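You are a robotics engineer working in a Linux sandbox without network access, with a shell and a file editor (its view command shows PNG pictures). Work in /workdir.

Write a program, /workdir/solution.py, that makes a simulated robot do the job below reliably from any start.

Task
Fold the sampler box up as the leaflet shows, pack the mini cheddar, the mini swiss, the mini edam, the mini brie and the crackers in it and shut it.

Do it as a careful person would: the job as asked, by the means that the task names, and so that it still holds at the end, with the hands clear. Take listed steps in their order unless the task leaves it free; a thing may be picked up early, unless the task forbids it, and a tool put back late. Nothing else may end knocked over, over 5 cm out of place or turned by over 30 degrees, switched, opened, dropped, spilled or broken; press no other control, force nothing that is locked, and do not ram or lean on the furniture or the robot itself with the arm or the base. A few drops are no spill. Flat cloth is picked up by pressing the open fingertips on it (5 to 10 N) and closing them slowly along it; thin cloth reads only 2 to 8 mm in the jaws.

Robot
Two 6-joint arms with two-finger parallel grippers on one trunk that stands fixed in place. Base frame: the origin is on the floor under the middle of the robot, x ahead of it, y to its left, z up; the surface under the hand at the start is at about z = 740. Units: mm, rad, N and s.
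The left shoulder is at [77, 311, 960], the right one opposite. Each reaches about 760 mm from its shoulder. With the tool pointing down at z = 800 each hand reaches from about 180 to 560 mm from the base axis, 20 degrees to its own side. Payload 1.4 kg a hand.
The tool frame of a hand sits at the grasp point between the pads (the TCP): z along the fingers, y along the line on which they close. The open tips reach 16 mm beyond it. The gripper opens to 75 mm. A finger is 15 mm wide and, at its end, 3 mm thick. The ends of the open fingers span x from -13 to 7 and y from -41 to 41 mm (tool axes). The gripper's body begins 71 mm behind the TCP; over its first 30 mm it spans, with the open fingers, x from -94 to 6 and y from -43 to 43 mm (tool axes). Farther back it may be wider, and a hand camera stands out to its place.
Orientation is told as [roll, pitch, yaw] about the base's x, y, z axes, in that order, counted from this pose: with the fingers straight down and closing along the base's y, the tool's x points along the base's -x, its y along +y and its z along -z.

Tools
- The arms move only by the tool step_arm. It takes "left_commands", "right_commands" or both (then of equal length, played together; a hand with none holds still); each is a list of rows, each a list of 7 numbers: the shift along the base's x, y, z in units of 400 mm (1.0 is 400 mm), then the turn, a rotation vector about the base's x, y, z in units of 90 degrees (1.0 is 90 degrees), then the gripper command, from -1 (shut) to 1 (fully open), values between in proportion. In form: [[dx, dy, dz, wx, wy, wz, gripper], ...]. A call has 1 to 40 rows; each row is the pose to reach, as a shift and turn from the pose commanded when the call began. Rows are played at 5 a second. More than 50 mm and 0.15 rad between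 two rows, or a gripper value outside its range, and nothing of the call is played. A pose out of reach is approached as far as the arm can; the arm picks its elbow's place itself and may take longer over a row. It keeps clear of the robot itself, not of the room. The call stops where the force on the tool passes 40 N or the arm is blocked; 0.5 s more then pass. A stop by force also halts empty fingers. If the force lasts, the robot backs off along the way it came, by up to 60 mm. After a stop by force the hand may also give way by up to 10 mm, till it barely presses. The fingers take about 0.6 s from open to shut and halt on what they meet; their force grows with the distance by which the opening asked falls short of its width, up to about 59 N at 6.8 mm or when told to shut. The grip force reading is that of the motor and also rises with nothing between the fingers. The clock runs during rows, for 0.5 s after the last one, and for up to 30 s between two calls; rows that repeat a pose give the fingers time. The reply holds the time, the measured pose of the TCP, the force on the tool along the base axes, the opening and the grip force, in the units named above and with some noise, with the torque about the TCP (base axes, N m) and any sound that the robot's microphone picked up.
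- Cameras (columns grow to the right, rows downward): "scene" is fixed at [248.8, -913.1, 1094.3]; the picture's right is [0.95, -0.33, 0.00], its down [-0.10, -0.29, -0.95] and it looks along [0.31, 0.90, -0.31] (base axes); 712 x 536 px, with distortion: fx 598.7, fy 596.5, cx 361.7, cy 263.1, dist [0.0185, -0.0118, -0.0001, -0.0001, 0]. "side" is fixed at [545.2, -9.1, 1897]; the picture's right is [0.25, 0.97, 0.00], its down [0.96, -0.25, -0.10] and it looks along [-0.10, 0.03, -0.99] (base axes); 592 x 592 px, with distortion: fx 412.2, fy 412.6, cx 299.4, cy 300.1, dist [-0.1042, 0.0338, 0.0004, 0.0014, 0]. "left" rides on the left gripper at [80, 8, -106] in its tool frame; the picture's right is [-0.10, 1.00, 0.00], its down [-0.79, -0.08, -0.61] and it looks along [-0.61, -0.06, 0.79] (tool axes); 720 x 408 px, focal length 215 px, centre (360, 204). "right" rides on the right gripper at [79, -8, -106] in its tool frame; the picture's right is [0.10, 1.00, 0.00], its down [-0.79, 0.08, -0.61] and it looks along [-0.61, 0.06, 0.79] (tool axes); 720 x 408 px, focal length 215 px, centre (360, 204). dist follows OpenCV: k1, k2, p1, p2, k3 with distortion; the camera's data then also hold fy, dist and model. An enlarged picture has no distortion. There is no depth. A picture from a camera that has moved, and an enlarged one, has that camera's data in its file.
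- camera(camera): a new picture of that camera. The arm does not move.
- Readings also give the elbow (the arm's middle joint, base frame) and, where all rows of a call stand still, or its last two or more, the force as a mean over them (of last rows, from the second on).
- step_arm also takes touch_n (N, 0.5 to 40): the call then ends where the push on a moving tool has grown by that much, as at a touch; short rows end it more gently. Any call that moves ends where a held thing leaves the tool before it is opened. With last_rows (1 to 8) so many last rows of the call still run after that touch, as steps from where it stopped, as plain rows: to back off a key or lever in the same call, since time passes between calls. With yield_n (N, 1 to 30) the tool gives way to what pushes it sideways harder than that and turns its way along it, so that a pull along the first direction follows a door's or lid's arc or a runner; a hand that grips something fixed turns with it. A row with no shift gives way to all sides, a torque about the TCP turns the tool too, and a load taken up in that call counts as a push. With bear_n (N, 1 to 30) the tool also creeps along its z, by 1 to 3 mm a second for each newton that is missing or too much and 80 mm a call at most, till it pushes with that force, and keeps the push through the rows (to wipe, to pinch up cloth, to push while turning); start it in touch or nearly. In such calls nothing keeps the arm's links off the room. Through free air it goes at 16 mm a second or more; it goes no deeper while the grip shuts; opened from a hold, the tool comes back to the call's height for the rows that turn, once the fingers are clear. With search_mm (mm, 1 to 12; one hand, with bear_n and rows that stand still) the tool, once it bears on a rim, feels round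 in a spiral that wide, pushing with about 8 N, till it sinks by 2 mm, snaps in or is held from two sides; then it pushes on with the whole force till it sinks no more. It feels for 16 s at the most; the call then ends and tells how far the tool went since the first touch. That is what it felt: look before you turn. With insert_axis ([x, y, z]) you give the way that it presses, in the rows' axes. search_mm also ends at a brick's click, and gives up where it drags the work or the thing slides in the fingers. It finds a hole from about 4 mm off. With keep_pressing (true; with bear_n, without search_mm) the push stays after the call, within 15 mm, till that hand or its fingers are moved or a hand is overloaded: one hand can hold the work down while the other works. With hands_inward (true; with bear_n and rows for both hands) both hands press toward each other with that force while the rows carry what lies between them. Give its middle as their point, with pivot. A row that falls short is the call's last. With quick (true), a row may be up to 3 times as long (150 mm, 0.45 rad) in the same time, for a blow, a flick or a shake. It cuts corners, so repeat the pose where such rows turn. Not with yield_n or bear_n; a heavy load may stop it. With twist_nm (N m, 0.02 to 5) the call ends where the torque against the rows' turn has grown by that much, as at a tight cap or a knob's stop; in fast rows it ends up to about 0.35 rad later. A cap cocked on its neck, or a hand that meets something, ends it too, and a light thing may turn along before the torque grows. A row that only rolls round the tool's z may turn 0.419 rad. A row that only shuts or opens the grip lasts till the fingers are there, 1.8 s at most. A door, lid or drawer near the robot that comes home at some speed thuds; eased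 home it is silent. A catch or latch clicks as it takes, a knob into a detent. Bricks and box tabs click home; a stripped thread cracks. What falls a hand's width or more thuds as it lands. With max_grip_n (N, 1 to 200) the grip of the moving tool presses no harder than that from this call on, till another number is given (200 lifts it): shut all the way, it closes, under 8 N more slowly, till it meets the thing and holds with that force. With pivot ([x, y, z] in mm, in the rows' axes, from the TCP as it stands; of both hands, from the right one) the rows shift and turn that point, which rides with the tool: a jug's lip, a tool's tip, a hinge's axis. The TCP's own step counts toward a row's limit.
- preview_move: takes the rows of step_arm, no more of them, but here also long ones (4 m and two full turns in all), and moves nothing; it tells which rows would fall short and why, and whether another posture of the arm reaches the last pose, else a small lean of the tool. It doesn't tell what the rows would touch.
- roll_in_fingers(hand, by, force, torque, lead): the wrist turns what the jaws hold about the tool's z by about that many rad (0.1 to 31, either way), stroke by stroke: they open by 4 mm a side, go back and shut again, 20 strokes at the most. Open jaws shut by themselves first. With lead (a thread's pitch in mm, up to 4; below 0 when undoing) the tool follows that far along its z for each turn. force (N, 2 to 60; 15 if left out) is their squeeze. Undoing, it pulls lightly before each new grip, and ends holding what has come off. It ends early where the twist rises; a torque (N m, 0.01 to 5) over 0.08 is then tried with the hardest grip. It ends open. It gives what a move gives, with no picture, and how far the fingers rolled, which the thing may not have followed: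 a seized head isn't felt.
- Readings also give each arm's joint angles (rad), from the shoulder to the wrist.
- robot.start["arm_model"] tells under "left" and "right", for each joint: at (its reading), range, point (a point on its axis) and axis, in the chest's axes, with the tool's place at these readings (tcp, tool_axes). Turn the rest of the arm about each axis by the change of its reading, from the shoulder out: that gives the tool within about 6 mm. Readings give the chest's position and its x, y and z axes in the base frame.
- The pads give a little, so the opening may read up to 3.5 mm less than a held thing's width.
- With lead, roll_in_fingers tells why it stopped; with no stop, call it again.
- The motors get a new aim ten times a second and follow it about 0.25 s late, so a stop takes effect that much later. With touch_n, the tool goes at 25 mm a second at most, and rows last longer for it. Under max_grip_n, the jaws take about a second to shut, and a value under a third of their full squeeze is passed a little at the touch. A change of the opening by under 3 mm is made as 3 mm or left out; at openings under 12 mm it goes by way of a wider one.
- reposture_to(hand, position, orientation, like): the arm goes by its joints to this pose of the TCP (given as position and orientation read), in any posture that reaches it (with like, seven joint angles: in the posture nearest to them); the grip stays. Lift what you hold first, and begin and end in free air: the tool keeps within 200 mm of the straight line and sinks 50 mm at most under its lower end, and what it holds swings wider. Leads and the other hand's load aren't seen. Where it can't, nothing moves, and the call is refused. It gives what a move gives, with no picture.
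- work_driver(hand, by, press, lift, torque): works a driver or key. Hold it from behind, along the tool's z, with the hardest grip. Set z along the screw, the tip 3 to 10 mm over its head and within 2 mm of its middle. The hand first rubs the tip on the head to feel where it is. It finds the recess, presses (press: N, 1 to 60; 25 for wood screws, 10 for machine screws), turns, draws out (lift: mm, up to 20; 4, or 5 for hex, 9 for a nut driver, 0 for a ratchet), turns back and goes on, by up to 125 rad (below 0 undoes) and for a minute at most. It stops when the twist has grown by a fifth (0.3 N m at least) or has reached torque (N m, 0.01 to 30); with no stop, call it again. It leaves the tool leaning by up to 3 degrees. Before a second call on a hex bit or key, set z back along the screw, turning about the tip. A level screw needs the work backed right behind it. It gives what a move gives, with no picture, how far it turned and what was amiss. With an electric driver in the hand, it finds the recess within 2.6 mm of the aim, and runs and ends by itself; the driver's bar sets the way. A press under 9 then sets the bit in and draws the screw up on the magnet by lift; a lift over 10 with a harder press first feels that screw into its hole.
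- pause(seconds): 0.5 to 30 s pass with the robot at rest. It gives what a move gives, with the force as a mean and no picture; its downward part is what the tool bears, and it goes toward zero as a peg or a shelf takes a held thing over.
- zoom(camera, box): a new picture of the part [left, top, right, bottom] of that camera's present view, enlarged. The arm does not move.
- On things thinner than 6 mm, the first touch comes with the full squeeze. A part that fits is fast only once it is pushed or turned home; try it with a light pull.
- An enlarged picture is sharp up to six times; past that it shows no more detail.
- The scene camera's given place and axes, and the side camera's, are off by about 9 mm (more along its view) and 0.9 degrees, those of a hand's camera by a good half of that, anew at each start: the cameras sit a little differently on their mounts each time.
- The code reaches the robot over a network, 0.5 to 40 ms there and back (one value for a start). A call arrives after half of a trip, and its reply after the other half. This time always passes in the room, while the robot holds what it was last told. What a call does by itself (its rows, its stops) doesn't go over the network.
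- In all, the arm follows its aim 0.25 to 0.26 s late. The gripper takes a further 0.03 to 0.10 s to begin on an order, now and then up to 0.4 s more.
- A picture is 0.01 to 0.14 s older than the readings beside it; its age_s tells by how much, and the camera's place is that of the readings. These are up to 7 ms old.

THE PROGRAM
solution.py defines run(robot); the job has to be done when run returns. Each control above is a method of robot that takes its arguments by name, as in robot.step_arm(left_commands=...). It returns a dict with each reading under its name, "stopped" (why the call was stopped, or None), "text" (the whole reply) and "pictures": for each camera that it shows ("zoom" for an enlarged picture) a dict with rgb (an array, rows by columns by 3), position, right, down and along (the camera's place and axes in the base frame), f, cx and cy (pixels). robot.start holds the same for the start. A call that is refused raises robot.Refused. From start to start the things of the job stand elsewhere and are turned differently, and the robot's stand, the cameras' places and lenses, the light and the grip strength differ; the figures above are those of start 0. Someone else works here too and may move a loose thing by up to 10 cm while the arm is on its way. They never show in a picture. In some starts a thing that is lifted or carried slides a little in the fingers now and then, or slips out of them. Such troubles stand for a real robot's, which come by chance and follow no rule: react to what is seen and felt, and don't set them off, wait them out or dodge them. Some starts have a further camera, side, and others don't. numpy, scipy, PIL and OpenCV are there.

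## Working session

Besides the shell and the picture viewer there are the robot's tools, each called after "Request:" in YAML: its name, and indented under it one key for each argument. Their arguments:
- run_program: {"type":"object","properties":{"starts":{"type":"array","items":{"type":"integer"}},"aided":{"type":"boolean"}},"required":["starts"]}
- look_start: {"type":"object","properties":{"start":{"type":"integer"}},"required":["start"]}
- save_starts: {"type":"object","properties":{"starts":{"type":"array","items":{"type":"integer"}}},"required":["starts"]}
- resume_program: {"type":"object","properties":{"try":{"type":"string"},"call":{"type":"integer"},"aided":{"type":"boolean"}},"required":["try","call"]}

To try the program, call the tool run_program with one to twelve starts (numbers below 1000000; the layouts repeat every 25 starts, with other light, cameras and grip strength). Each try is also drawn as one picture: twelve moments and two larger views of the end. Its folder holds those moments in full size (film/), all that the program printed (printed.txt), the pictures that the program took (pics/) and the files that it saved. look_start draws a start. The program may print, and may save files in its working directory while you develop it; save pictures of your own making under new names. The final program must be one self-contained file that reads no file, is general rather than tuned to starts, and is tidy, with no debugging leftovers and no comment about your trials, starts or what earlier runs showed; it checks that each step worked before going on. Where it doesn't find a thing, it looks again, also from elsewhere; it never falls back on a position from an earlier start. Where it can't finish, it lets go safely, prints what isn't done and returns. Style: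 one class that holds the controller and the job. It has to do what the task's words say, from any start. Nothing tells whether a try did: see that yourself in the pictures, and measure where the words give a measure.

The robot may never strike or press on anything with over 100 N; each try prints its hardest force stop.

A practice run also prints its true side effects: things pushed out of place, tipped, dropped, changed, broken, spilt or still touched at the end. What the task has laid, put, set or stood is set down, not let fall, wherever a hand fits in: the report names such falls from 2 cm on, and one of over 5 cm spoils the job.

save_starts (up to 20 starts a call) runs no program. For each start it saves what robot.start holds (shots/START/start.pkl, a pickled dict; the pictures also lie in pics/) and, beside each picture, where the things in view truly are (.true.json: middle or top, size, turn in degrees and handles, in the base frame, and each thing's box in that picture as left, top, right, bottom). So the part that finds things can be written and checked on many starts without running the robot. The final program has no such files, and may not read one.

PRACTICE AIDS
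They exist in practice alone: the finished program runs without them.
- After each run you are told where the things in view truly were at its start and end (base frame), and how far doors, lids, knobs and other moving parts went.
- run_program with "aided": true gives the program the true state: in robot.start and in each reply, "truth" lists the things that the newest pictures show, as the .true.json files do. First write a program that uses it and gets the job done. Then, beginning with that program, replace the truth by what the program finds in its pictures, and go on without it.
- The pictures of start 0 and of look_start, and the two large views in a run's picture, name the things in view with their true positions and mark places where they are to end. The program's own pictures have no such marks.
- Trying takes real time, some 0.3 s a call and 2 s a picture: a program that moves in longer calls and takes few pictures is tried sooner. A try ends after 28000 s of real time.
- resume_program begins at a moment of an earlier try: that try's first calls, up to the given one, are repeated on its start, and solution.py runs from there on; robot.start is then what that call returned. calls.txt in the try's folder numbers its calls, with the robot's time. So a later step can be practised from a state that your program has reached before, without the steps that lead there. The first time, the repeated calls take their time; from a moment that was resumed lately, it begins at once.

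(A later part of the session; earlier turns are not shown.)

```bash
cd /workdir; cat dev/plan.py
```

```text
from itertools import product
from core import *

TIP = 15.0


def panel_frames(place, angles):
    """Axes and origin of each panel's mid-plane for crease angles in degrees."""
    frame, origin = box_frame(place)
    frames = {"base": (frame, origin + UP * CARD / 2)}
    for name in CREASES:
        panel = PANELS[name]
        (R, t), step = frames[panel.parent], turn(panel.axis * rad(angles[name]))
        frames[name] = (R @ step, t + R @ (panel.point - step @ panel.point))
    return frames


def finger_balls():
    balls = []
    for z in (14, 8, 1, -8, -19, -32, -52):
        r, heel = 1.5 + 0.15 * (15 - z), np.interp(z, [-44, -35, -20, 0, 16], [-95, -62, -40, -20, -7])
        balls += [(x, r, z, r) for x in np.linspace(heel + r, 7 - r, int((7 - heel) / max(2 * r, 8)) + 1)]
    return np.array(balls)


FINGER_BALLS = finger_balls()
BODY_BALLS = np.array([[x, y, -78, 22] for x in (-75, -45, -15) for y in (-22, 22)]
                      + [[-45, 0, z, 32] for z in (-110, -145, -180)]
                      + [[15, 0, -122, 12], [45, 0, -122, 12], [87, 0, -117, 22]], float)
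IS_TIP = np.r_[FINGER_BALLS[:, 2] > 0, FINGER_BALLS[:, 2] > 0, np.zeros(len(BODY_BALLS), bool)]


def hand_balls(p, R, gap):
    """Centres (..., n, 3) and radii of balls that fill the hand."""
    side = np.r_[np.ones(len(FINGER_BALLS)), -np.ones(len(FINGER_BALLS)), np.zeros(len(BODY_BALLS))]
    balls = np.vstack([FINGER_BALLS, FINGER_BALLS * [1, -1, 1, 1], BODY_BALLS])
    local = balls[:, :3] + (np.asarray(gap, float)[..., None] * side / 2)[..., None] * [0, 1, 0]
    return p[..., None, :] + local @ np.swapaxes(R, -1, -2), balls[:, 3]


def block_room(block, centres, radii):
    """Free room between each ball and a block (axes, middle, half sizes)."""
    R, middle, half = block
    beyond = np.abs((centres - middle) @ R) - half
    return np.linalg.norm(np.maximum(beyond, 0), axis=-1) + np.minimum(beyond.max(-1), 0) - radii


def panel_block(name, frame):
    low, high = PANELS[name].outline.min(0), PANELS[name].outline.max(0)
    return frame[0], frame[1] + frame[0] @ np.r_[(low + high) / 2, 0], np.r_[(high - low) / 2, CARD / 2]


def key(point, axes, gap, push=(0, 0, 0), step=6.0, touch=(0, 0), angles=None, couple=0.0, opening=None):
    """A pose on a stroke: the spot touch (tool x, finger -1, 0 or 1) of the fingertips is at point and pushes."""
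    offset = np.array([touch[0], touch[1] * gap / 2, TIP])
    lever = axes @ offset
    return SimpleNamespace(p=point - lever, R=axes, gap=gap, push=np.r_[push, np.cross(lever, push) + couple], step=step,
                           offset=offset, angles=angles or {}, opening=gap if opening is None else opening)


def hand_axes(closing, lean=0.0, pitch=0.0, flip=1, skew=0.0):
    """Tool axes with the finger flip on the side closing, the hand leaning to that side and pitched to its camera."""
    closing = turn(UP * rad(skew)) @ unit(closing * [1, 1, 0])
    upright = np.stack([np.cross(flip * closing, -UP), flip * closing, -UP], -1)
    return turn(np.cross(UP, closing) * rad(lean)) @ upright @ turn([0, -rad(pitch), 0])


def low_corner(pitch):
    return float(np.interp(pitch, [-4, 4], [-5, 5.5]))


class Planner(Rig):
    blocks = ()
    table_edge = 255.0

    def frames(self, **angles):
        return panel_frames(self.place, {**self.angles, **angles})

    def spot(self, name, x, y, z=0.0, **angles):
        R, t = self.frames(**angles)[name]
        return t + R @ [x, y, z]

    def rate(self, h, strokes, touched=(), blocks=(), pressed=()):
        """Joint angles and the least margin (about 1 is enough) of strokes with equally many keys."""
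        shape = (len(strokes), len(strokes[0]))
        p, R, gap, push = (np.array([[getattr(k, n) for k in keys] for keys in strokes]) for n in ("p", "R", "gap", "push"))
        q, room = inverse(self.arms[h], p.reshape(-1, 3), R.reshape(-1, 3, 3))
        q = q.reshape(*shape, 6)
        sent, limits = q + push_offsets(self.arms[h], q, push), self.arms[h].range
        room = np.minimum(room.reshape(shape), np.minimum(sent - limits[:, 0], limits[:, 1] - sent).min(-1) + 0.05)
        margin = np.where(np.abs(np.diff(q, axis=1)).max((1, 2), initial=0) < 1, room.min(1) / 0.12, -1)
        live = np.flatnonzero(margin > 0)
        if len(live):
            margin[live] = np.minimum(margin[live], chest_room(arm_balls(self.arms[h], sent[live])).min(1) / 22)
            centres, radii = hand_balls(p[live], R[live], gap[live])
            room = (centres[..., 2] - radii - TABLE)[..., ~IS_TIP].min((1, 2))
            for block in [*self.blocks, *blocks]:
                room = np.minimum(room, block_room(block, centres, radii).min((1, 2)))
            for i, k in enumerate(strokes[0]):
                for name, frame in self.frames(**k.angles).items():
                    if name not in pressed:
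                        rooms = block_room(panel_block(name, frame), centres[:, i], radii)
                        room = np.minimum(room, rooms[:, ~IS_TIP].min(1) + 7 if name in touched else rooms.min(1))
            margin[live] = np.minimum(margin[live], room / 4)
        return q, sent, margin

    def options(self, h, family, choices, touched=(), keep=40, blocks=(), pressed=()):
        """The best strokes of a family over all combinations of choices ({name: {value: cost}})."""
        picks = [dict(zip(choices, values)) for values in product(*choices.values())]
        if not picks:
            return []
        strokes = [family(**pick) for pick in picks]
        costs = np.array([sum(choices[n][v] for n, v in pick.items()) for pick in picks])
        q, sent, margin = self.rate(h, strokes, touched, blocks, pressed)
        score = merit(margin) - costs
        return [SimpleNamespace(hand=h, keys=strokes[i], q=q[i], sent=sent[i], margin=margin[i], cost=costs[i], pick=picks[i])
                for i in np.argsort(-score)[:keep] if margin[i] > 0]

    def swept(self, keys):
        """Blocks that fill the room which the panels pass through during a stroke."""
        last, blocks = self.frames(), []
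        for k in keys:
            for name, frame in self.frames(**k.angles).items():
                if np.abs(frame[0] - last[name][0]).max() > 0.15:
                    R, middle, half = panel_block(name, frame)
                    blocks.append((R, middle, half + 4))
                    last[name] = frame
        return blocks

    def best_pair(self, movers, holders, cost=None):
        """The stroke and the other hand's hold that go best together, with their merit."""
        best = (-np.inf, None, None)
        if not movers or not holders:
            return best
        held = [arm_balls(self.arms[holders[0].hand], np.array([getattr(o, n)[-1] for o in holders])) for n in ("q", "sent")]
        for mover in movers:
            margin = np.minimum(mover.margin, [o.margin for o in holders])
            costs = mover.cost + np.array([o.cost + (cost(mover, o) if cost else 0) for o in holders])
            live = np.flatnonzero(merit(margin) - costs > best[0])
            if len(live):
                some = np.linspace(0, len(mover.q) - 1, 5).astype(int)
                for q, (centres, radii), spare in zip((mover.q, mover.sent), held, (0, 25)):
                    room = apart(arm_balls(self.arms[mover.hand], q[some]), (centres[live, None], radii)).min(1)
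                    margin[live] = np.minimum(margin[live], (room - spare) / 22)
                score = (merit(margin) - costs)[live]
                best = max(best, (score.max(), mover, holders[live[score.argmax()]]), key=lambda b: b[0])
        return best

    def path_for(self, h, keys):
        """Joint angles, pushes and openings that lead from the present pose through the keys."""
        (p, R), gap, push = self.pose(h), self.opening[h], self.pushes[h]
        rows = []
        for k in keys:
            start, goal, spin = p + R @ k.offset, k.p + k.R @ k.offset, turn_of(k.R @ R.T)
            count = max(1, np.linalg.norm(goal - start) / k.step, np.linalg.norm(spin) / 0.1, np.linalg.norm((k.push - push)[:3]) / 7)
            for u in np.arange(1, int(count + 0.7) + 1) / int(count + 0.7):
                axes = turn(spin * u) @ R
                rows.append((start + (goal - start) * u - axes @ k.offset, axes, gap + (k.opening - gap) * u, push + (k.push - push) * u))
            p, R, gap, push = k.p, k.R, k.opening, k.push
        p, R, gaps, pushes = map(np.array, zip(*rows))
        return inverse(self.arms[h], p, R)[0], pushes, gaps

    def miss(self, h, k):
        p, R = self.pose(h)
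        return p + R @ k.offset - k.p - k.R @ k.offset

    def follow(self, strokes, hold=0, every=0, unloaded=False, most=7.0, patience=0, **options):
        """Lead hands through their keys; with every, correct the lead after each so many rows and wait for a late hand."""
        paths = {h: self.path_for(h, keys) for h, keys in strokes.items()}
        count = max(len(path[0]) for path in paths.values())
        for rows in np.array_split(np.arange(count), -(-count // every) if every else 1):
            for _ in range(1 + patience):
                plans, aims, before = {}, {}, {h: self.read_joints(h) for h in paths}
                for h, path in paths.items():
                    q, pushes, gaps = (part[np.minimum(rows, len(part) - 1)] for part in path)
                    plans[h], self.pushes[h] = (self.commands_for(h, q, pushes), gaps), pushes[-1]
                    aims[h] = forward(self.arms[h], q[-1])[0]
                self.play(plans, hold * (rows[-1] == count - 1), **options)
                for h in paths if every else ():
                    self.learn(h, before[h], most, unloaded)
                late = max(np.linalg.norm(self.pose(h)[0] - aims[h]) for h in paths)
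                if late < 4.5:
                    break
                rows = rows[-1:]
            if patience and late > 18:
                raise Setback("the hand is held off its way")

    def settle(self, h, k, tolerance=1.0, tries=4, unloaded=True, most=7.0):
        """Take out what friction has left of the way to a key."""
        for _ in range(tries):
            if np.linalg.norm(self.miss(h, k)) < tolerance:
                break
            self.follow({h: [k]}, 1, 8, unloaded, most)


    def transit_room(self, h, q, gap):
        """Free room of postures (..., 6) from the table, the box, other things, the chest and the other arm."""
        arm, other = self.arms[h], OTHER[h]
        links, (p, R) = arm_balls(arm, q), forward(arm, q)[:2]
        centres, radii = hand_balls(p, R, np.full(q.shape[:-1], gap))
        centres, radii = np.concatenate([centres, links[0][..., 3:13, :]], -2), np.r_[radii, links[1][3:13] - 12]
        room = np.minimum((centres[..., 2] - radii).min(-1) - TABLE - 10, chest_room(links) + 8)
        for posture, spare in ((self.joints(other), 0), (self.command[other] + self.arms[other].offset, 25)):
            room = np.minimum(room, apart(links, arm_balls(self.arms[other], posture)) - spare)
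        for block in [*self.blocks, *(panel_block(n, f) for n, f in self.frames().items())]:
            room = np.minimum(room, block_room(block, centres, radii).min(-1))
        return room

    def travel(self, h, goal, gap=None, hold=0):
        """Swing to a posture through free air, by way of others where the straight way is too tight."""
        gap, start = self.opening[h] if gap is None else gap, self.joints(h)
        rng, u = np.random.default_rng(0), np.linspace(0, 1, 12)[:, None]
        wide, limits = max(gap, self.opening[h]), self.arms[h].range
        ends = self.transit_room(h, np.array([start, goal]), wide)
        need = np.minimum(25, np.minimum(ends[0] - 3 + 60 * np.linspace(0, 2, 24), ends[1] - 3 + 60 * np.linspace(2, 0, 24)))
        best = (-np.inf, None)
        for spread in (0, 0.15, 0.3, 0.5, 0.8):
            count = 40 if spread else 1
            mix, drift = rng.uniform(0.2, 0.8, (count, 1)), rng.normal(0, spread, (count, 6)) + spread * np.array([0, -0.8, 0.5, 0, 0, 0])
            vias = np.clip(start + mix * (goal - start) + drift, limits[:, 0] + 0.1, limits[:, 1] - 0.1)
            ways = np.concatenate([start + u * (vias[:, None] - start), vias[:, None] + u * (goal - vias[:, None])], 1)
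            score = np.minimum((self.transit_room(h, ways, wide) - need).min(1), 0) - np.linalg.norm(drift, axis=1)
            best = max(best, (score.max(), vias[score.argmax()]), key=lambda b: b[0])
            if best[0] > -2.5:
                break
        if best[0] < -6:
            print("tight way", h, round(best[0]))
        path = np.vstack([self.joint_line(h, start, best[1]), self.joint_line(h, best[1], goal)])
        self.pushes[h], self.trim[h] = np.zeros(6), np.zeros(6)
        self.play({h: (self.commands_for(h, path), gap)}, hold)
        if hold:
            self.learn(h, self.read_joints(h) - (goal - best[1]), unloaded=True)


def merit(margin):
    return 4 * np.minimum(margin, 1) + 0.5 * np.clip(margin - 1, 0, 1.5)
```

```bash
cd /workdir; cat dev/job.py
```

```text
from contextlib import suppress
from plan import *

# Panels that are first lifted off the table: length, and the stretch of the crease where the fingers fit.
FLAT_FOLDS = {"side": (53.3, (-80, 80)), "wing": (45.0, (220, 312)), "flap": (44.5, (-65, 65)), "inner": (51.3, (-22, 22))}
CREASE_MOMENT = 265.0
PALM, PALM_PITCH = np.array([-94.0, 0.0, -78.0]), -22.0


def spread(values, weight=0.0, best=0.0):
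    return {v: weight * abs(v - best) for v in values}


def best_of(options):
    return max(options, key=lambda o: merit(o.margin) - o.cost, default=None)


def rest_angle(folded):
    return max(0.0, min(0.58 * (folded - 11), 0.54 * folded))


class Job(Planner):
    watch = 0

    def crease(self, name, along, **angles):
        """A point on a crease, the way out along the flat panel and the way that the panel folds."""
        panel = PANELS[name]
        R, t = self.frames(**angles)[panel.parent]
        return t + R @ (panel.point + np.abs(panel.axis) * along), R @ np.cross(UP, panel.axis), R[:, 2]

    def pin_options(self, h, panel, spots, force, blocks):
        R, t = self.frames()[panel]

        def family(spot, heading, pitch):
            axes, point = hand_axes(turn(UP * rad(heading))[0], pitch=pitch), t + R @ [*spot, 2.5]
            touch = (low_corner(pitch), 0)
            return [key(point + 65 * UP, axes, 65, touch=touch), key(point + 6 * UP, axes, 65, step=18, touch=touch),
                    key(point - UP, axes, 65, step=4, touch=touch), key(point, axes, 65, -force * UP, touch=touch)]

        spots = {spot: cost for spot, cost in spots.items() if (t + R @ [*spot, 0])[0] > self.table_edge + 45}
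        return self.options(h, family, {"spot": spots, "heading": spread(range(0, 360, 24)),
                                        "pitch": spread((-15, 0, 15, 30), 0.008)}, ("base", "lid", "back", "front", "top"), 300, blocks)

    def pinch_options(self, h, name, top):
        """One fingertip holds the card down by a crease, the other nips the panel's edge and lifts it."""
        length, (first, last) = FLAT_FOLDS[name.strip("+-")]
        inside = (75 - length) / 2 + 3

        def family(along, flip, pitch):
            origin, out, up = hinges[along]
            touch, inner = (low_corner(pitch), -flip), origin - inside * out + 2.5 * up

            def pose(angle, lift, force, outer_force, gap=None, **more):
                c, s = np.cos(rad(angle)), np.sin(rad(angle))
                span = origin + (length * c + 0.5 * s) * out + (length * s - 0.5 * c) * up - inner
                R = hand_axes(out, -np.degrees(np.arctan2(span @ up, span @ out)), pitch, flip)
                return key(inner + lift * up, R, gap or np.linalg.norm(span), -(force + outer_force) * up, touch=touch,
                           angles={name: angle}, couple=np.cross(span, -outer_force * up), **more)

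            return ([pose(0, 65, 0, 0, 75), pose(0, 6, 0, 0, 75, step=10), pose(0, -2, 0, 0, 75, step=3),
                     pose(0, 0, 22, 5, 75), pose(0, 0, 22, 5, opening=0)]
                    + [pose(angle, 0, 28, -min(angle / 15, 1) * CREASE_MOMENT / length, opening=0)
                       for angle in (2, 5, 9, 15, *np.linspace(15, top, 4)[1:])]
                    + [pose(top / 2, 0, 15, 0, opening=0), pose(top / 2, 0, 4, 0, 75), pose(top / 2, 65, 0, 0, 75, step=18)])

        hinges = {along: self.crease(name, along) for along in np.linspace(first, last, 5)}
        hinges = {along: (origin, out, up) for along, (origin, out, up) in hinges.items()
                  if (origin - inside * out)[0] > self.table_edge + 10
                  and not (origin + (length + 16) * out)[0] < self.table_edge < (origin + length * out)[0] + 4}
        return self.options(h, family, {"along": spread(hinges, 0.001), "flip": spread((1, -1)),
                                        "pitch": spread((-15, 0, 15, 30), 0.03)}, (name, PANELS[name].parent, "front"))

    def edge_key(self, name, edge, angles, R, gap, touch, force, depth, clear=0.0, step=6.0, slope=0.0):
        """The finger, reaching depth past a panel's edge (a point of it), pushes on its outer face."""
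        axes, origin = self.frames(**angles)[name]
        normal, radial = axes[:, 2], axes @ np.cross(UP, PANELS[name].axis)
        across, corner = np.cross(radial, normal), origin + axes @ [*edge, -CARD / 2]
        down = turn(across * rad(-slope)) @ unit(R[:, 2] - across * (R[:, 2] @ across))
        facing = np.cross(down, across)
        if down @ normal > 0:
            down, facing = -radial, normal
        slant = max(np.arccos(np.clip(facing @ normal, -1, 1)) - rad(25), 0)
        return key(corner + depth * down - clear * facing, R, gap, force * (normal - np.tan(slant) * radial), step, touch, angles)

    def fold_options(self, h, name, top):
        """A pad under a lifted edge pushes the panel over to top degrees and eases it back."""
        length, (first, last) = FLAT_FOLDS[name.strip("+-")]
        panel, start = PANELS[name], self.angles[name]
        out, binding = self.crease(name, 0)[1], 0.45 * (panel.parent == "base")

        def family(along, flip, skew, lean, pitch):
            edge = (panel.point + np.abs(panel.axis) * along + length * np.cross(UP, panel.axis))[:2]
            depth = np.clip((length * np.sin(rad(start)) - 2) / np.cos(rad(lean)), 4, 10)

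            def pose(angle, force, **more):
                R = hand_axes(out, np.interp(angle, [60, 130], [lean, np.clip(lean, 0, 12)]), pitch, flip, skew)
                gap = np.interp(angle, [45, 90], [75, 42])
                return self.edge_key(name, edge, {name: angle}, R, gap, (low_corner(pitch), flip), force,
                                     np.interp(angle + lean, [75, 100], [depth, 10]), **more)

            def need(angle):
                return min((angle - start) / 12, 1) * CREASE_MOMENT / (length - 10 * (angle > 60)) + binding * max(angle - 131, 0)

            near, away = pose(start, 0, clear=9, step=10), pose(rest_angle(top) - 3, 0, clear=10, step=10)
            return ([raised(near, 65), near, pose(start, 0, step=4)]
                    + [pose(angle, need(angle)) for angle in (start + 6, start + 14, 40, 55, 70, *np.linspace(90, top, 6))]
                    + [pose(0.85 * top, 3, step=10), pose(0.7 * top, 1.5, step=10), away, raised(away, 45)])

        return self.options(h, family, {"along": spread(np.linspace(first, last, 5), 0.001), "flip": spread((1, -1)),
                                        "skew": spread((-15, 0, 15), 0.06), "lean": spread((-5, 5, 15, 28), 0.03, 28),
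                                        "pitch": spread((-15, 0, 15, 30), 0.012)}, (name,))

    def ear_options(self, h, name, top):
        """One finger sweeps an ear inward; the other, outside the wall, pinches it on to top degrees."""
        side, sx, sy = PANELS[name].parent, (1 if "+" in name else -1), (1 if "b" in name else -1)
        out = self.crease(side, 0)[1]

        def family(lean, pitch, flip, skew):
            R = hand_axes(out, lean, pitch, flip, skew)
            leading = R[:, 0] @ self.frames()["base"][0][:, 1] * sy < 0
            touch, wall = (5 if leading else min(-18 + 0.4 * pitch, -5), -flip), 90 - lean

            def pose(angle, wall, clear=3.0, force=0.0, **more):
                angles, gap = {name: angle, side: wall}, np.interp(angle, [0, 90], [20, 58])
                axes, origin = self.frames(**angles)[name]
                point = origin + axes @ [sx * np.interp(angle, [10, 80], [120, 129]), sy * np.interp(angle, [25, 95], [148, 132]), -CARD / 2 - clear]
                return key(point, R, gap, force * axes[:, 2], touch=touch, angles=angles, **more)

            def pinch(angle, gap, **more):
                axes, origin = self.frames(**{side: wall})[side]
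                point = origin + axes @ [sx * 129.0, sy * (98.2 - 34 * abs(np.cos(rad(angle)))), -CARD / 2]
                return key(point, R, gap, touch=(touch[0], flip), angles={name: angle, side: wall}, **more)

            rest, first = self.angles[side], self.angles[name]
            near = pose(first, rest, clear=24, step=9)
            closed = 2 * CARD + 34 * np.sin(rad(top))
            away = raised(pinch(120, 75, step=10), 0, 20 * out)
            return ([raised(near, 50), near, pose(first, rest, clear=9)]
                    + [pose(angle, min(rest + 3, 88), clear=np.interp(angle, [0, 90, 120], [9, 4, 0]), force=1.2, step=7)
                       for angle in (first / 2 + 5, 15, 30, 45, 60, 80, 100, 120)]
                    + [pinch(125, 36), pinch(top, closed, opening=0 if top > 160 else None),
                       pinch(120, 40), away, raised(away, 50)])

        return self.options(h, family, {"lean": spread((-10, 0, 10, 20), 0.02, 15), "pitch": spread((-15, 0, 15, 30), 0.015),
                                        "flip": spread((1, -1)), "skew": spread((-15, 0, 15), 0.04)}, (name, side))

    def roll_options(self, h):
        """The rear finger raises the front wall and rolls the inner wall over; the palm then presses its tabs home."""
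        out = self.crease("front", 0)[1]
        start = {name: self.angles[name] for name in ("front", "top", "inner")}
        frame = box_frame(self.place)[0]

        def family(flip, lean, pitch, along):
            along = along * np.sign(hand_axes(out, flip=flip)[:, 0] @ frame[:, 0])

            def raising(front, bend, force, gap=3, clear=0, **more):
                angles = {"front": front, "top": start["top"] + bend, "inner": start["inner"] + bend}
                return self.edge_key("inner", (along, -214.0), angles, hand_axes(out, lean, pitch, flip), gap,
                                     (low_corner(pitch), -flip), force, np.interp(front, [5, 40], [depth, 21]), clear + 3, slope=-17, **more)

            def rolling(over, force=8.0, **more):
                c, s, reach = np.cos(rad(over)), np.sin(rad(over)), np.interp(over, [30, 90, 130, 165], [30, 32, 34, 36])
                rear = np.array([-99.5 + reach * s - 3 * c, 60.5 + reach * c + 3 * s]) + [np.interp(over, [90, 180], [-1.5, 3]), 0]
                span = rear - [-103.1 - np.interp(over, [30, 60, 95], [45, 12, 0]), min(40, rear[1])]
                tilt, heel = min(np.degrees(np.arctan2(span[1], span[0])), lean), np.interp(over, [60, 140], [pitch, PALM_PITCH])
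                push = frame @ [0, np.interp(over, [30, 70, 110, 150], [0.6, 0, 0, 0.3]), -np.interp(over, [30, 70, 110, 170], [0.6, 1, 1, 0.6])]
                return key(self.spot("base", along, rear[0], rear[1] - CARD / 2), hand_axes(out, tilt, heel, flip),
                           min(span[0] / np.cos(rad(tilt)), 72), force * push, touch=(0, -flip),
                           angles={"front": 90, "top": 15, "inner": over - 15}, **more)

            def astride(gap, height=19.0, force=0.0, **more):
                R = hand_axes(out, 0, PALM_PITCH, flip)
                return key(self.spot("base", along, -98.3, height), R, gap, -force * UP, couple=np.cross(R @ PALM, -force * UP),
                           angles={"front": 90, "top": 90, "inner": 90}, **more)

            edge = self.spot("inner", 0, -212.6, -CARD / 2)
            depth = np.clip(edge[2] - TABLE - 5, 3, 10)
            near = raising(start["front"], 0, 0, clear=9, step=10)
            return ([raised(near, 65), near, raising(start["front"], 0, 0, step=4)]
                    + [raising(front, min(front / 2, 7), min(front / 10, 1) * 3, step=8) for front in (5, 12, 25)]
                    + [raising(front, 7, 3, gap, step=10) for front, gap in ((40, 20), (60, 40), (78, 55))]
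                    + [rolling(over) for over in (30, 45, 60, 75, 90, 105, 120, 135, 150, 162)]
                    + [astride(9, force=3, opening=0), astride(9, force=35, opening=0), astride(9, opening=0),
                       astride(36, 24), astride(36, 90, step=15)])

        return self.options(h, family, {"flip": spread((1, -1)), "lean": spread((28, 35), 0.03, 35), "along": spread((40, 55), 0.01, 40),
                                        "pitch": spread((-20, -8, 8), 0.02, -8)}, pressed=("front", "top", "inner", "fear+", "fear-"))

    def roll(self):
        spots = {(x, y): 0.004 * y for x in (-55, -25, 0, 25, 55) for y in (20, 40, 60)}

        def cost(stroke, pin):
            tip = box_frame(self.place)[0][:, 0] @ (stroke.keys[2].p - self.spot("base", 0, 0))
            return 0.5 * ((tip - pin.pick["spot"][0]) / 60) ** 2

        stroke, pin = self.pinned("roll", self.roll_options, "base", spots, cost)
        h, keys = stroke.hand, stroke.keys
        self.run_keys(h, keys[2:6], 0)
        self.run_keys(h, keys[6:9], self.watch and 3, every=2)
        self.run_keys(h, keys[9:-5], self.watch, every=2, patience=1, max_grip_n=30)
        self.trim[h] = np.zeros(6)
        self.run_keys(h, keys[-5:-4], self.watch and 1, hold=3)
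        self.keep=(stroke,pin); self.save()
        self.press_tabs(stroke,pin)

    def press_tabs(self,stroke,pin):
        h, keys = stroke.hand, stroke.keys
        self.run_keys(h, keys[-5:-4], self.watch and 1, hold=2, max_grip_n=12)
        for k in (pushing(keys[-4], 1.0), keys[-3]):
            with suppress(Setback):
                self.follow({h: [k]}, 2)
            self.say(self.force(h))
        self.probe(h, keys[-3])
        self.run_keys(h, keys[-2:], 0)
        self.release(stroke, pin)

    def begin(self, option):
        """Bring the hand to the stroke's second key, just clear of the work."""
        h, keys = option.hand, option.keys
        self.travel(h, option.q[0], keys[0].gap, 2)
        self.follow({h: keys[1:2]}, 1, 3)
        self.settle(h, keys[1])
        self.say("  settled", self.miss(h, keys[1]))

    def withdraw(self, h, shift=(0, 0, 65), gap=None):
        p, R = self.pose(h)
        gap = self.opening[h] if gap is None else gap
        tip = p + R[:, 2] * TIP
        self.follow({h: [key(tip, R, gap), key(tip + shift, R, gap, step=20)]})

    def stand_by(self, *hands):
        for h in hands or HANDS:
            self.travel(h, self.park(h))

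    def release(self, stroke, pin):
        self.stand_by(stroke.hand)
        self.withdraw(pin.hand)
        self.stand_by(pin.hand)

    def lift(self, name, top=40):
        stroke = best_of([o for h in HANDS for o in self.pinch_options(h, name, top)])
        self.chosen("lift " + name, stroke)
        h = stroke.hand
        self.begin(stroke)
        self.follow({h: stroke.keys[2:4]}, 1)
        self.follow({h: stroke.keys[4:5]}, 4, max_grip_n=15)
        self.run_keys(h, stroke.keys[5:], self.watch)
        self.stand_by(h)

    def pinned(self, tag, strokes, panel, spots, cost=None, force=24.0):
        """The best stroke, of either hand, with the other hand holding the panel down."""
        pairs = []
        for h in HANDS:
            options = strokes(h)
            pairs.append(self.best_pair(options, options and self.pin_options(OTHER[h], panel, spots, force, self.swept(options[0].keys)), cost))
        score, stroke, pin = max(pairs, key=lambda pair: pair[0])
        self.chosen(f"{tag} {score:.1f}", stroke, pin)
        self.travel(pin.hand, pin.q[0], pin.keys[0].gap)
        self.follow({pin.hand: pin.keys[1:]})
        self.begin(stroke)
        return stroke, pin

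    def fold(self, name, top):
        panel = PANELS[name]
        across, middle = np.cross(UP, panel.axis)[:2], np.array([0, 251.0 * (panel.parent == "lid")])
        spots = {tuple(int(v) for v in middle + a * across + b * np.abs(panel.axis[:2])): 0.002 * (10 - a)
                 for a in (-55, -20, 10) for b in (-70, -35, 0, 35, 70)}

        def cost(stroke, pin):
            return 0.5 * ((stroke.pick["along"] - np.abs(panel.axis[:2]) @ pin.pick["spot"]) / 90) ** 2

        stroke, pin = self.pinned("fold " + name, lambda h: self.fold_options(h, name, top), panel.parent, spots, cost)
        self.run_keys(stroke.hand, stroke.keys[2:7], 0)
        self.run_keys(stroke.hand, stroke.keys[7:-7], 2*self.watch, every=2, patience=2)
        self.run_keys(stroke.hand, stroke.keys[-7:-4], self.watch and 1, every=2, most=10, patience=2)
        self.settle(stroke.hand, stroke.keys[-5], 2.5, 2, False, 10)
        self.probe(stroke.hand, stroke.keys[-5])
        self.run_keys(stroke.hand, stroke.keys[-4:], 0, every=2)
        self.angles[name] = rest_angle(top)
        self.release(stroke, pin)

    def fold_ear(self, name, top):
        way = 1 if "b" in name else -1
        spots = {(x, way * y): 0.4 * ((y - 120) / 90) ** 2 for x in (-50, 0, 50) for y in (-20, 20, 60, 115)}
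        stroke, pin = self.pinned("ear " + name, lambda h: self.ear_options(h, name, top), "base", spots)
        self.run_keys(stroke.hand, stroke.keys[2:-4], self.watch, every=2, patience=1, most=4)
        self.run_keys(stroke.hand, stroke.keys[-4:-3], self.watch, hold=3, max_grip_n=7)
        self.run_keys(stroke.hand, stroke.keys[-3:], self.watch)
        self.angles[name] = rest_angle(top)
        self.release(stroke, pin)

    def shift_box(self, goal):
        """Slide the folded box to a place by its front wall."""
        change = goal - self.place
        change[2] = (change[2] + np.pi) % (2 * np.pi) - np.pi
        frames = [box_frame(self.place + u * change) for u in np.linspace(0, 1, 4)]

        def family(along, flip, pitch):
            def astride(i, gap, **more):
                frame, origin = frames[i]
                return key(origin + frame @ [along, -98.3, 34], hand_axes(-frame[:, 1], 0, pitch, flip), gap, **more)

            return ([raised(astride(0, 40), 60), raised(astride(0, 40), 30), astride(0, 40, step=12)]
                    + [astride(i, 9, opening=0, step=10) for i in range(4)] + [astride(3, 40), raised(astride(3, 40), 60)])

        choices = {"along": spread((-40, 0, 40), 0.005), "flip": spread((1, -1)), "pitch": spread((-15, 0, 15, 30), 0.01)}
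        stroke = best_of([o for h in HANDS for o in self.options(h, family, choices, pressed=tuple(PANELS))])
        self.chosen("shift", stroke)
        h, keys = stroke.hand, stroke.keys
        self.begin(stroke)
        self.follow({h: keys[2:3]}, 1, 4)
        self.follow({h: keys[3:4]}, 4, max_grip_n=15)
        self.follow({h: keys[4:-2]}, 0, 3)
        self.settle(h, keys[-3], 1.5, 2)
        self.follow({h: keys[-2:-1]}, 2)
        self.follow({h: keys[-1:]})
        self.place = goal
        self.stand_by(h)

    def drag(self, goal, force=7.0):
        """Slide the blank to a place, with a hand pressing on either end."""
        change = goal - self.place
        change[2] = (change[2] + np.pi) % (2 * np.pi) - np.pi
        places = self.place + np.linspace(0, 1, 5)[:, None] * change
        front = "left" if np.cos(self.place[2]) < 0 else "right"
        strokes = {}
        for h, ys in ((front, (-128, -70) if self.angles['front'] < 20 else (-30, 10)), (OTHER[front], (310, 250, 190))):
            def family(x, y, heading, pitch):
                keys, touch = [], (low_corner(pitch), 0)
                for place in places:
                    frame, origin = box_frame(place)
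                    R, point = hand_axes(frame @ turn(UP * rad(heading))[0], pitch=pitch), origin + frame @ [x, y, 4]
                    way = np.r_[change[:2], 0] + change[2] * np.cross(UP, point - origin)
                    keys.append(key(point, R, 40, force * (0.6 * unit(way) - UP), 9, touch))
                first, last = (key(k.p + k.R @ k.offset, k.R, 40, touch=touch) for k in (keys[0], keys[-1]))
                return [raised(first, 65), raised(first, 6), raised(first, -1), *keys, last, raised(last, 65)]

            supported = [x for x in (-50, 0, 50) if all((origin + frame @ [x, y, 0])[0] > self.table_edge + 35
                                                        for frame, origin in map(box_frame, places) for y in ys)]
            strokes[h] = best_of(self.options(h, family, {"x": spread(supported, 0.002), "y": spread(ys, 0.003, ys[0]),
                                                          "heading": spread(range(0, 360, 30)),
                                                          "pitch": spread((-15, 0, 15, 30), 0.008)}, tuple(PANELS)))
        self.chosen("drag", *strokes.values())
        for h, stroke in strokes.items():
            self.travel(h, stroke.q[0], 40)
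        self.follow({h: stroke.keys[1:-2] for h, stroke in strokes.items()}, 1)
        self.say("  miss", [self.miss(h, stroke.keys[-3]) for h, stroke in strokes.items()])
        for h in HANDS:
            self.withdraw(h)
        self.place = goal
        self.stand_by()


def raised(k, height, shift=0.0):
    return SimpleNamespace(**{**vars(k), "p": k.p + height * UP + shift, "step": 18.0})


def pushing(k, share):
    return SimpleNamespace(**{**vars(k), "push": share * k.push})
```

```bash
cd /workdir; cat dev/exp.py; cat dev/tl.py dev/crop.py dev/truths.py; ls runs | tail -8; ls runs/060_start22 runs/060_start22/pics | head -60
```

```text
from job import *
import pickle,os,time
np.set_printoptions(precision=1,suppress=True,linewidth=200)
TRUE={'front wall':'front','wall top':'top','inner wall':'inner','back wall':'back','lid':'lid','lid flap':'flap',
 'right side':'side+','left side':'side-','right front ear':'fear+','left front ear':'fear-','right back ear':'bear+','left back ear':'bear-','right lid wing':'wing+','left lid wing':'wing-'}
class Exp(Job):
    def __init__(s,robot,state=None):
        s.truth={}; s.calls=0
        if state:
            s.__dict__.update(pickle.load(open(state,'rb'))); s.robot=robot
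            st=robot.start; robot.start=s.start0; [s.__dict__.setdefault(n,{h:np.zeros(6) for h in HANDS}) for n in ('pushes','trim','leads')]; s.__dict__.setdefault('bands',dict.fromkeys(HANDS,BAND))
            if 'left_position' in st: s.reply=st
        else:
            super().__init__(robot); s.start0=robot.start
        s.note(robot.start if not state else st)
    def note(s,r):
        for t in r.get('truth') or []: s.truth[t['name'].replace('sampler box ','')]=t
    def call(s,name,**a):
        r=super().call(name,**a); s.note(r); s.calls+=1
        for l in r['text'].split('\n'):
            if 'sound' in l.lower() or 'click' in l or 'heard' in l: print('   SOUND',s.calls,l[:120])
        if r.get('stopped'): print('   STOP',s.calls,r['stopped'][:90])
        return r
    def save(s,tag=''):
        pickle.dump({k:v for k,v in s.__dict__.items() if k!='robot'},open(f'state{s.calls}.pkl','wb')); print('SAVED',tag,s.calls,'t',s.reply['time_s'])
    def tang(s): return ' '.join(f"{TRUE[n]}={t['now']:.0f}" for n,t in s.truth.items() if 'now' in t and abs(t['now'])>.6)
    def tbox(s):
        T=s.truth['sampler box']; return f"box {T['centre']} {T['yaw']} tilt {T['tilt']}"
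    def use_truth(s):
        T=s.truth['sampler box']; s.place=np.array([*T['centre'][:2],rad(T['yaw'])])
    def P(s,*p): F,o=box_frame(s.place); return o+F@np.array(p,float)
    def D(s,*d): return box_frame(s.place)[0]@np.array(d,float)
    def inb(s,p): F,o=box_frame(s.place); return F.T@(p-o)
    def snap(s,cam,c,r):
        return s.look_close(cam,[s.P(*(np.array(c)+d)) for d in r*np.vstack([np.eye(3),-np.eye(3)])*[1,1,.6]],0)
    def say(s,*a): print(*a)
    def chosen(s,tag,*os): print(tag,*(f"{o.hand} {o.margin:.1f} "+str({k:(v if isinstance(v,tuple) else round(float(v))) for k,v in o.pick.items()}).replace("'","") for o in os if o))
    def probe(s,h,k,cam=None):
        p=k.p+k.R@k.offset; s.look_close(cam or h,[p+d for d in 45*np.vstack([np.eye(3),-np.eye(3)])],0); s.snap('side',s.inb(p),90); F=box_frame(s.place)[0]
        print('  ',{n:round(float(v)) for n,v in k.angles.items()},'miss',F.T@s.miss(h,k),'F',F.T@s.force(h),'gap %.0f'%s.gap(h),' '.join(f"{TRUE[n]}={t['now']:.0f}" for n,t in s.truth.items() if TRUE.get(n) in k.angles or (len(k.angles)==1 and n in TRUE and PANELS[TRUE[n]].parent in k.angles) or ('top' in k.angles and TRUE.get(n,'x')[:4] in ('side','fear'))),s.reply.get('sound') or '')
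    def run_keys(s,h,keys,watch=0,hold=0,**o):
        n=watch or len(keys)
        for i in range(0,len(keys),n):
            s.follow({h:keys[i:i+n]},hold=hold,**o)
            if watch: s.probe(h,keys[i:i+n][-1])
    def play(s,plans,hold=0,**o):
        args={}
        for h,(q,g) in plans.items():
            n=max(len(x[0]) for x in plans.values()); qq=q[np.minimum(np.linspace(0,n-1,min(n,24)).astype(int),len(q)-1)]
            (p0,R0),(p,R)=(forward(s.nominal[h],x)[:2] for x in (s.command[h],qq))
            args[h+'_commands']=np.c_[(p-p0)/400,running_turns(R@R0.T)/(np.pi/2),np.zeros(len(p))].tolist()
        t=s.call('preview_move',**args)['text']
        if 'short' in t: print('PREVIEW',t[:200]); s.save('short'); raise SystemExit
        try: super().play(plans,hold,**o)
        finally:
            with open('log.pkl','ab') as f: pickle.dump(dict(n=s.calls,t=s.reply['time_s'],rows={h:len(plans[h][0]) if h in plans else 0 for h in HANDS},**{h:dict(cmd=s.command[h].copy(),q=s.read_joints(h),F=s.force(h),gap=s.gap(h),push=s.pushes[h].copy(),trim=s.trim[h].copy()) for h in HANDS}),f)
def resume(robot,cls=None):
    import glob
    st=robot.start; S=os.getcwd().split('_')[-1]
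    if 'arm_model' in st and st.get('time_s',1)<.01: return (cls or Exp)(robot)
    for f in sorted(glob.glob(f'/workdir/runs/*_{S}/state*.pkl'))[::-1]:
        r=pickle.load(open(f,'rb'))['reply']
        if -.1<st['time_s']-r['time_s']<1.5 and ('left_position' not in st or np.abs(np.r_[r['left_position'],r['right_position']]-np.r_[st['left_position'],st['right_position']]).max()<1.5):
            return (cls or Exp)(robot,f)
    raise SystemExit('no state')
def _truth(s,cam='side'):
    s.snap(cam,(0,80,0),300); T=s.truth['sampler box']; true=np.array([*T['centre'][:2],rad(T['yaw'])])
    if not hasattr(s,'bias'): s.bias=s.place-true
    s.place=true+s.bias
    for n,t in s.truth.items():
        if 'now' in t and n in TRUE: s.angles[TRUE[n]]=t['now']
    s.blocks=[(turn(UP*rad(t['yaw'])),np.array(t['centre'],float)+np.r_[s.bias[:2],0],np.array(t['size'])/2+[3,3,3]) for n,t in s.truth.items() if n.startswith(('mini','crack')) and 'goal' not in n]
Exp.sync=_truth
def offline(path):
    class R: pass
    r=R(); r.start={}
    return Exp(r,path)

def _why(c,fn,*a,n=3):
    """explain the limits of the best few candidates"""
    orig=c.options
    def options(h,family,choices,touched=(),keep=40,blocks=(),pressed=()):
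        picks=[dict(zip(choices,v)) for v in product(*choices.values())]; S=[family(**p) for p in picks]; out=[]
        for p,keys in zip(picks,S):
            P,R,G,F=(np.array([getattr(k,x) for k in keys]) for x in ('p','R','gap','push')); q,room=inverse(c.arms[h],P,R); m={f'ik{room.argmin()}':room.min()/.12}
            if room.min()>-.15:
                ch=chest_room(arm_balls(c.arms[h],q+push_offsets(c.arms[h],q,F))); m['chest']=ch.min()/22; C,r=hand_balls(P,R,G); m['table']=(C[...,2]-r-TABLE)[:,~IS_TIP].min()/4
                for i,k in enumerate(keys):
                    for nm,f in [x for x in c.frames(**k.angles).items() if x[0] not in pressed]:
                        d=block_room(panel_block(nm,f),C[i],r); m[f'{nm}@{i}']=(d[~IS_TIP].min()+7 if nm in touched else d.min())/4
            out.append((min(m.values()),p,sorted(m.items(),key=lambda x:x[1])[:3]))
        for m,p,w in sorted(out,key=lambda x:-x[0])[:n]: print('   ',h,*[f'{k}={v if isinstance(v,tuple) else round(float(v))}' for k,v in p.items()],'|',*[f'{k}:{v:.1f}' for k,v in w])
        return []
    c.options=options; fn(*a); del c.options
Exp.why=_why

def logs(path):
    out=[]
    with open(path,'rb') as f:
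        while True:
            try: out.append(pickle.load(f))
            except EOFError: return out
from exp import *
import sys,glob
# tl.py run hand n0 n1 state
run=glob.glob(f'/workdir/runs/{sys.argv[1]}*')[0]; L=logs(run+'/log.pkl'); h=sys.argv[2]; n0,n1=map(int,sys.argv[3:5])
c=offline(glob.glob(f'/workdir/runs/*_{run.split("_")[-1]}/state{sys.argv[5]}.pkl')[-1]); F=box_frame(c.place)[0]
for l in L:
    if n0<=l['n']<=n1 and l['rows'][h]:
        d=l[h]; q=d['q']+c.arms[h].offset+c.give(h,d['q'],d['cmd']-d['q']); p,R=forward(c.arms[h],q)[:2]
        print(l['n'],l['rows'][h],c.inb(p+R@[0,d['gap']/2,15]),c.inb(p+R@[0,-d['gap']/2,15]),'F',F.T@d['F'],'trim',np.degrees(d['trim']),*(('lag',np.degrees(d['cmd']-d['q']),'q',np.degrees(q).round()) if len(sys.argv)>6 else ()))
import sys,cv2,numpy as np
# crop.py cols width frac files...  -> dev/m.png (central crop, tight tiles)
cols,w,fr=int(sys.argv[1]),int(sys.argv[2]),float(sys.argv[3]); T=[]
for f in sys.argv[4:]:
    im=cv2.imread(f); H,W=im.shape[:2]; a=min(W,int(W*fr)); b=min(H,int(a*.75)); im=im[(H-b)//2:(H+b)//2,(W-a)//2:(W+a)//2]
    im=cv2.resize(im,(w,int(w*b/a)),interpolation=cv2.INTER_AREA); t=np.zeros((int(w*.75),w,3),np.uint8); t[:im.shape[0]]=im[:t.shape[0]]
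    cv2.putText(t,f.split('/')[-1][:-4],(3,12),0,.4,(0,255,255)); T.append(t)
while len(T)%cols: T.append(T[0]*0)
cv2.imwrite('/workdir/dev/m.png',np.vstack([np.hstack(T[i:i+cols]) for i in range(0,len(T),cols)]))
import json,glob,numpy as np,pickle
def things(s):
    out={}
    for f in glob.glob(f'/workdir/shots/{s}/pics/*.true.json'):
        for t in json.load(open(f))['things']: out[t['name']]=t
    return out
if __name__=='__main__':
  for s in range(25):
    T=things(s); b=T['sampler box']
    st=pickle.load(open(f'/workdir/shots/{s}/start.pkl','rb'))
    print(s,b['centre'],b['size'],b['yaw'],T['sampler box inside']['size'],list(st['pictures']), len(T))
    print('    ',[(n[-7:],T[n]['centre'][:2],T[n]['size'],T[n]['yaw']) for n in T if not n.startswith('sampler')])
053_start22
054_start22
055_start22
056_start22
057_start22
058_start22
059_start22
060_start22
runs/060_start22:
calls.txt
film
film.png
log.pkl
pics
printed.txt
solution.py
state844.pkl

runs/060_start22/pics:
852_zoom.json
852_zoom.png
870_zoom.json
870_zoom.png
871_zoom.json
871_zoom.png
874_zoom.json
874_zoom.png
875_zoom.json
875_zoom.png
878_zoom.json
878_zoom.png
879_zoom.json
879_zoom.png
882_zoom.json
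882_zoom.png
883_zoom.json
883_zoom.png
886_zoom.json
886_zoom.png
887_zoom.json
887_zoom.png
890_zoom.json
890_zoom.png
891_zoom.json
891_zoom.png
894_zoom.json
894_zoom.png
895_zoom.json
895_zoom.png
898_zoom.json
898_zoom.png
899_zoom.json
899_zoom.png
902_zoom.json
902_zoom.png
903_zoom.json
903_zoom.png
906_zoom.json
906_zoom.png
907_zoom.json
907_zoom.png
910_zoom.json
910_zoom.png
```

View /workdir/runs/060_start22/film.png

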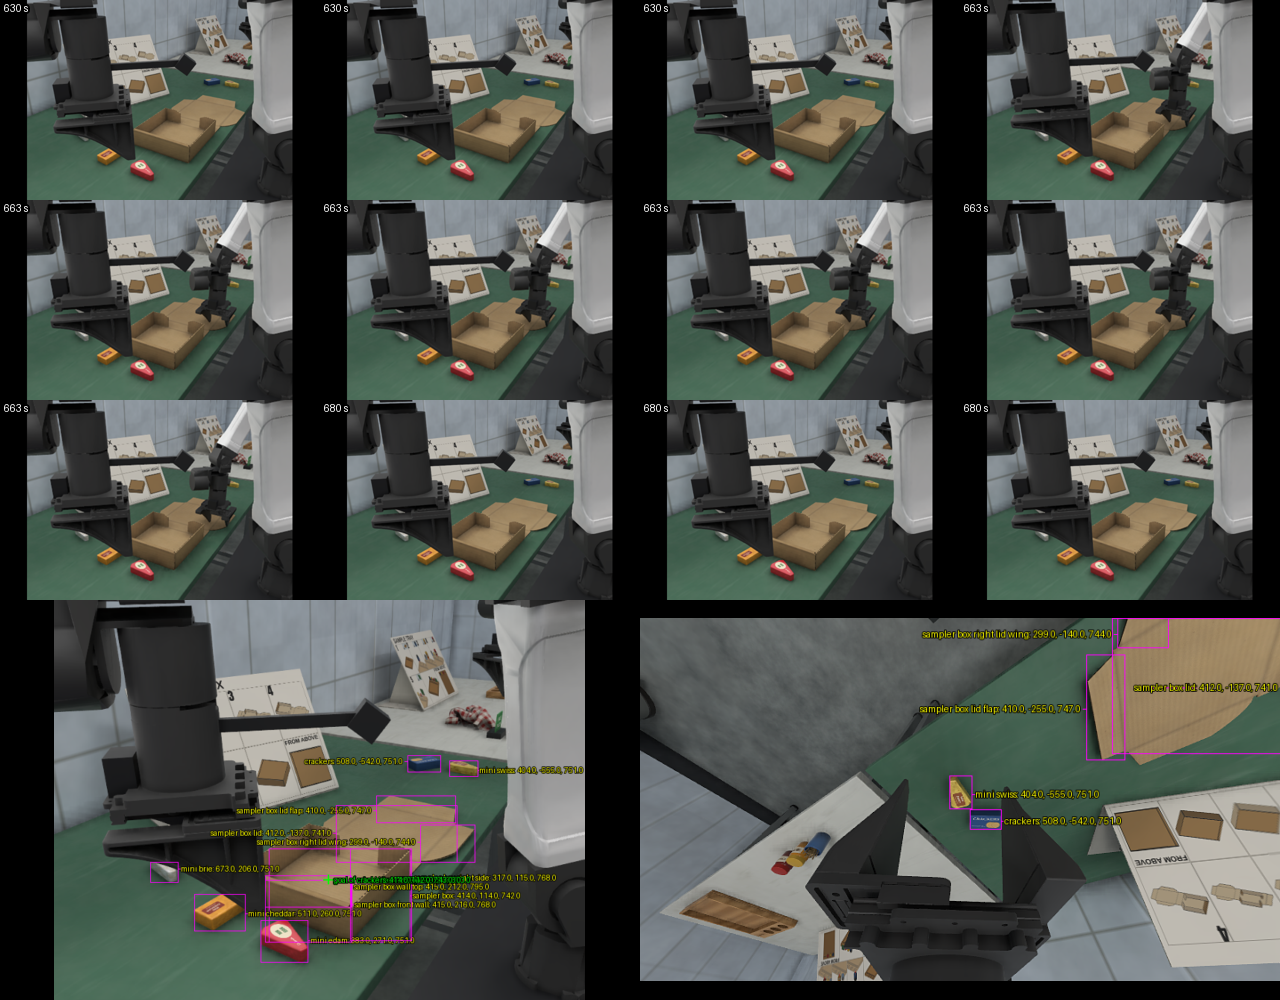

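```bash
cd /workdir; cat runs/060_start22/printed.txt; python3 - <<'E'
import json,glob
t=json.load(open(glob.glob('/workdir/shots/22/pics/*side.true.json')[0]))
for k,v in t.items():
    if k!='things': print(k,v)
for x in t['things']: print({k:v for k,v in x.items() if k!='box'})
E
```

```text
lift wing+ right 1.8 {along: 220, flip: 1, pitch: 0}
  settled [0.2 0.3 0.2]
   {'wing+': 2} miss [-0.1 -1.3  0.9] F [ 0.2  1.2 20.8] gap 62 wing+=2 
   {'wing+': 5} miss [-0.1 -2.   0.9] F [ 1.5  0.2 26.1] gap 62 wing+=4 
   {'wing+': 9} miss [-0.5 -1.7  0.8] F [ 2.1 -0.7 26. ] gap 62 wing+=9 
   {'wing+': 15} miss [-0.2 -1.5  1. ] F [ 2.4  0.  23.3] gap 62 wing+=15 
   {'wing+': 25} miss [ 0.4 -1.1  1.1] F [ 0.9  1.1 23.4] gap 61 wing+=25 
   {'wing+': 35} miss [-10.3  -2.1  -4.3] F [-1.3 -0.1 21.5] gap 29 wing+=8 
   {'wing+': 45} miss [-18.   -4.3 -11.5] F [-3.  -0.3 17.1] gap 0 wing+=8 
   {'wing+': 22} miss [-22.2  -4.8  -4.2] F [-5.  -1.1 10. ] gap 0 wing+=8 
   {'wing+': 22} miss [ 7.5 -2.8  1.6] F [-0.6 -2.4  3. ] gap 75 wing+=8 
   {'wing+': 22} miss [-0.3  0.4  0.1] F [ 0.  -0.3 -1.1] gap 75 wing+=8 
flap=14 wing+=8 box [414.0, 114.0, 742.0] 179.0 tilt 0
SAVED  844 t 680.1
time_s 0.0
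{'name': 'sampler box', 'centre': [417.0, -21.0, 741.0], 'size': [193.0, 203.0, 3.0], 'yaw': 174.0, 'tilt': 0, 'foot_top_z': [740.0, 743.0]}
{'name': 'mini cheddar', 'centre': [511.0, 260.0, 751.0], 'size': [66.0, 40.0, 22.0], 'yaw': 85.0, 'tilt': 0, 'foot_top_z': [740.0, 762.0]}
{'name': 'sampler box inside', 'top': [417.0, -23.0, 743.0], 'size': [166.0, 166.0], 'yaw': 174.0}
{'name': 'mini swiss', 'centre': [404.0, -555.0, 751.0], 'size': [75.0, 48.0, 22.0], 'yaw': -16.0, 'tilt': 0, 'foot_top_z': [740.0, 762.0]}
{'name': 'mini edam', 'centre': [383.0, 271.0, 751.0], 'size': [75.0, 48.0, 22.0], 'yaw': -17.0, 'tilt': 0, 'foot_top_z': [740.0, 762.0]}
{'name': 'mini brie', 'centre': [673.0, 206.0, 751.0], 'size': [75.0, 50.0, 22.0], 'yaw': -32.0, 'tilt': 0, 'foot_top_z': [740.0, 762.0]}
{'name': 'crackers', 'centre': [508.0, -542.0, 751.0], 'size': [75.0, 42.0, 22.0], 'yaw': 56.0, 'tilt': 0, 'foot_top_z': [740.0, 762.0]}
{'name': 'sampler box right front ear', 'centre': [307.0, 118.0, 741.0], 'handles': [[314.0, 140.0, 741.0]], 'moves': 'turns', 'axis': [1.0, -0.1, 0.0], 'pivot': [303.0, 89.0, 741.0], 'now': -0.0, 'shut_open': [90.0, 0.0]}
{'name': 'sampler box right side', 'centre': [294.0, -9.0, 741.0], 'moves': 'turns', 'axis': [0.1, 1.0, 0.0], 'pivot': [321.0, -11.0, 741.0], 'now': 0.0, 'shut_open': [90.0, 0.0]}
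{'name': 'sampler box front wall', 'centre': [430.0, 107.0, 741.0], 'moves': 'turns', 'axis': [1.0, -0.1, 0.0], 'pivot': [427.0, 80.0, 741.0], 'now': -0.0, 'shut_open': [90.0, 0.0]}
{'name': 'sampler box wall top', 'centre': [432.0, 136.0, 741.0], 'moves': 'turns', 'axis': [1.0, -0.1, 0.0], 'pivot': [432.0, 133.0, 741.0], 'now': -0.0, 'shut_open': [90.0, 0.0]}
{'name': 'sampler box inner wall', 'centre': [435.0, 166.0, 741.0], 'handles': [[437.0, 184.0, 741.0]], 'moves': 'turns', 'axis': [1.0, -0.1, 0.0], 'pivot': [433.0, 140.0, 741.0], 'now': 0.0, 'shut_open': [90.0, 0.0]}
{'name': 'sampler box lid flap', 'centre': [380.0, -389.0, 741.0], 'handles': [[379.0, -404.0, 741.0]], 'moves': 'turns', 'axis': [-1.0, 0.1, 0.0], 'pivot': [382.0, -367.0, 741.0], 'now': 0.0, 'shut_open': [90.0, 0.0]}
{'name': 'sampler box right back ear', 'centre': [282.0, -136.0, 741.0], 'handles': [[284.0, -159.0, 741.0]], 'moves': 'turns', 'axis': [-1.0, 0.1, 0.0], 'pivot': [284.0, -106.0, 741.0], 'now': 0.0, 'shut_open': [90.0, 0.0]}
{'name': 'sampler box left front ear', 'centre': [552.0, 94.0, 741.0], 'handles': [[544.0, 117.0, 741.0]], 'moves': 'turns', 'axis': [1.0, -0.1, 0.0], 'pivot': [550.0, 64.0, 741.0], 'now': -0.0, 'shut_open': [90.0, 0.0]}
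{'name': 'sampler box left side', 'centre': [539.0, -33.0, 741.0], 'moves': 'turns', 'axis': [-0.1, -1.0, 0.0], 'pivot': [513.0, -31.0, 741.0], 'now': 0.0, 'shut_open': [90.0, 0.0]}
```

```bash
cd /workdir; ls runs/00[1-4]*/pics | head -60; python3 - <<'E'
import json,glob
seen={}
for f in glob.glob('/workdir/shots/22/pics/*.true.json'):
    for x in json.load(open(f))['things']: seen[x['name']]=x
for n,x in seen.items():
    if 'lid' in n or 'back wall' in n: print({k:v for k,v in x.items() if k!='box'})
E
```

```text
runs/003_start8/pics:
000_left.json
000_left.png
000_right.json
000_right.png
000_scene.json
000_scene.png
000_side.json
000_side.png
001_zoom.json
001_zoom.png
002_zoom.json
002_zoom.png
003_zoom.json
003_zoom.png
004_zoom.json
004_zoom.png
005_zoom.json
005_zoom.png
006_zoom.json
006_zoom.png
007_zoom.json
007_zoom.png

runs/004_start11/pics:
000_left.json
000_left.png
000_right.json
000_right.png
000_scene.json
000_scene.png
000_side.json
000_side.png
005_zoom.json
005_zoom.png
009_zoom.json
009_zoom.png
014_zoom.json
014_zoom.png
015_left.json
015_left.png
033_zoom.json
033_zoom.png
{'name': 'sampler box lid flap', 'centre': [380.0, -389.0, 741.0], 'handles': [[379.0, -404.0, 741.0]], 'moves': 'turns', 'axis': [-1.0, 0.1, 0.0], 'pivot': [382.0, -367.0, 741.0], 'now': 0.0, 'shut_open': [90.0, 0.0]}
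```

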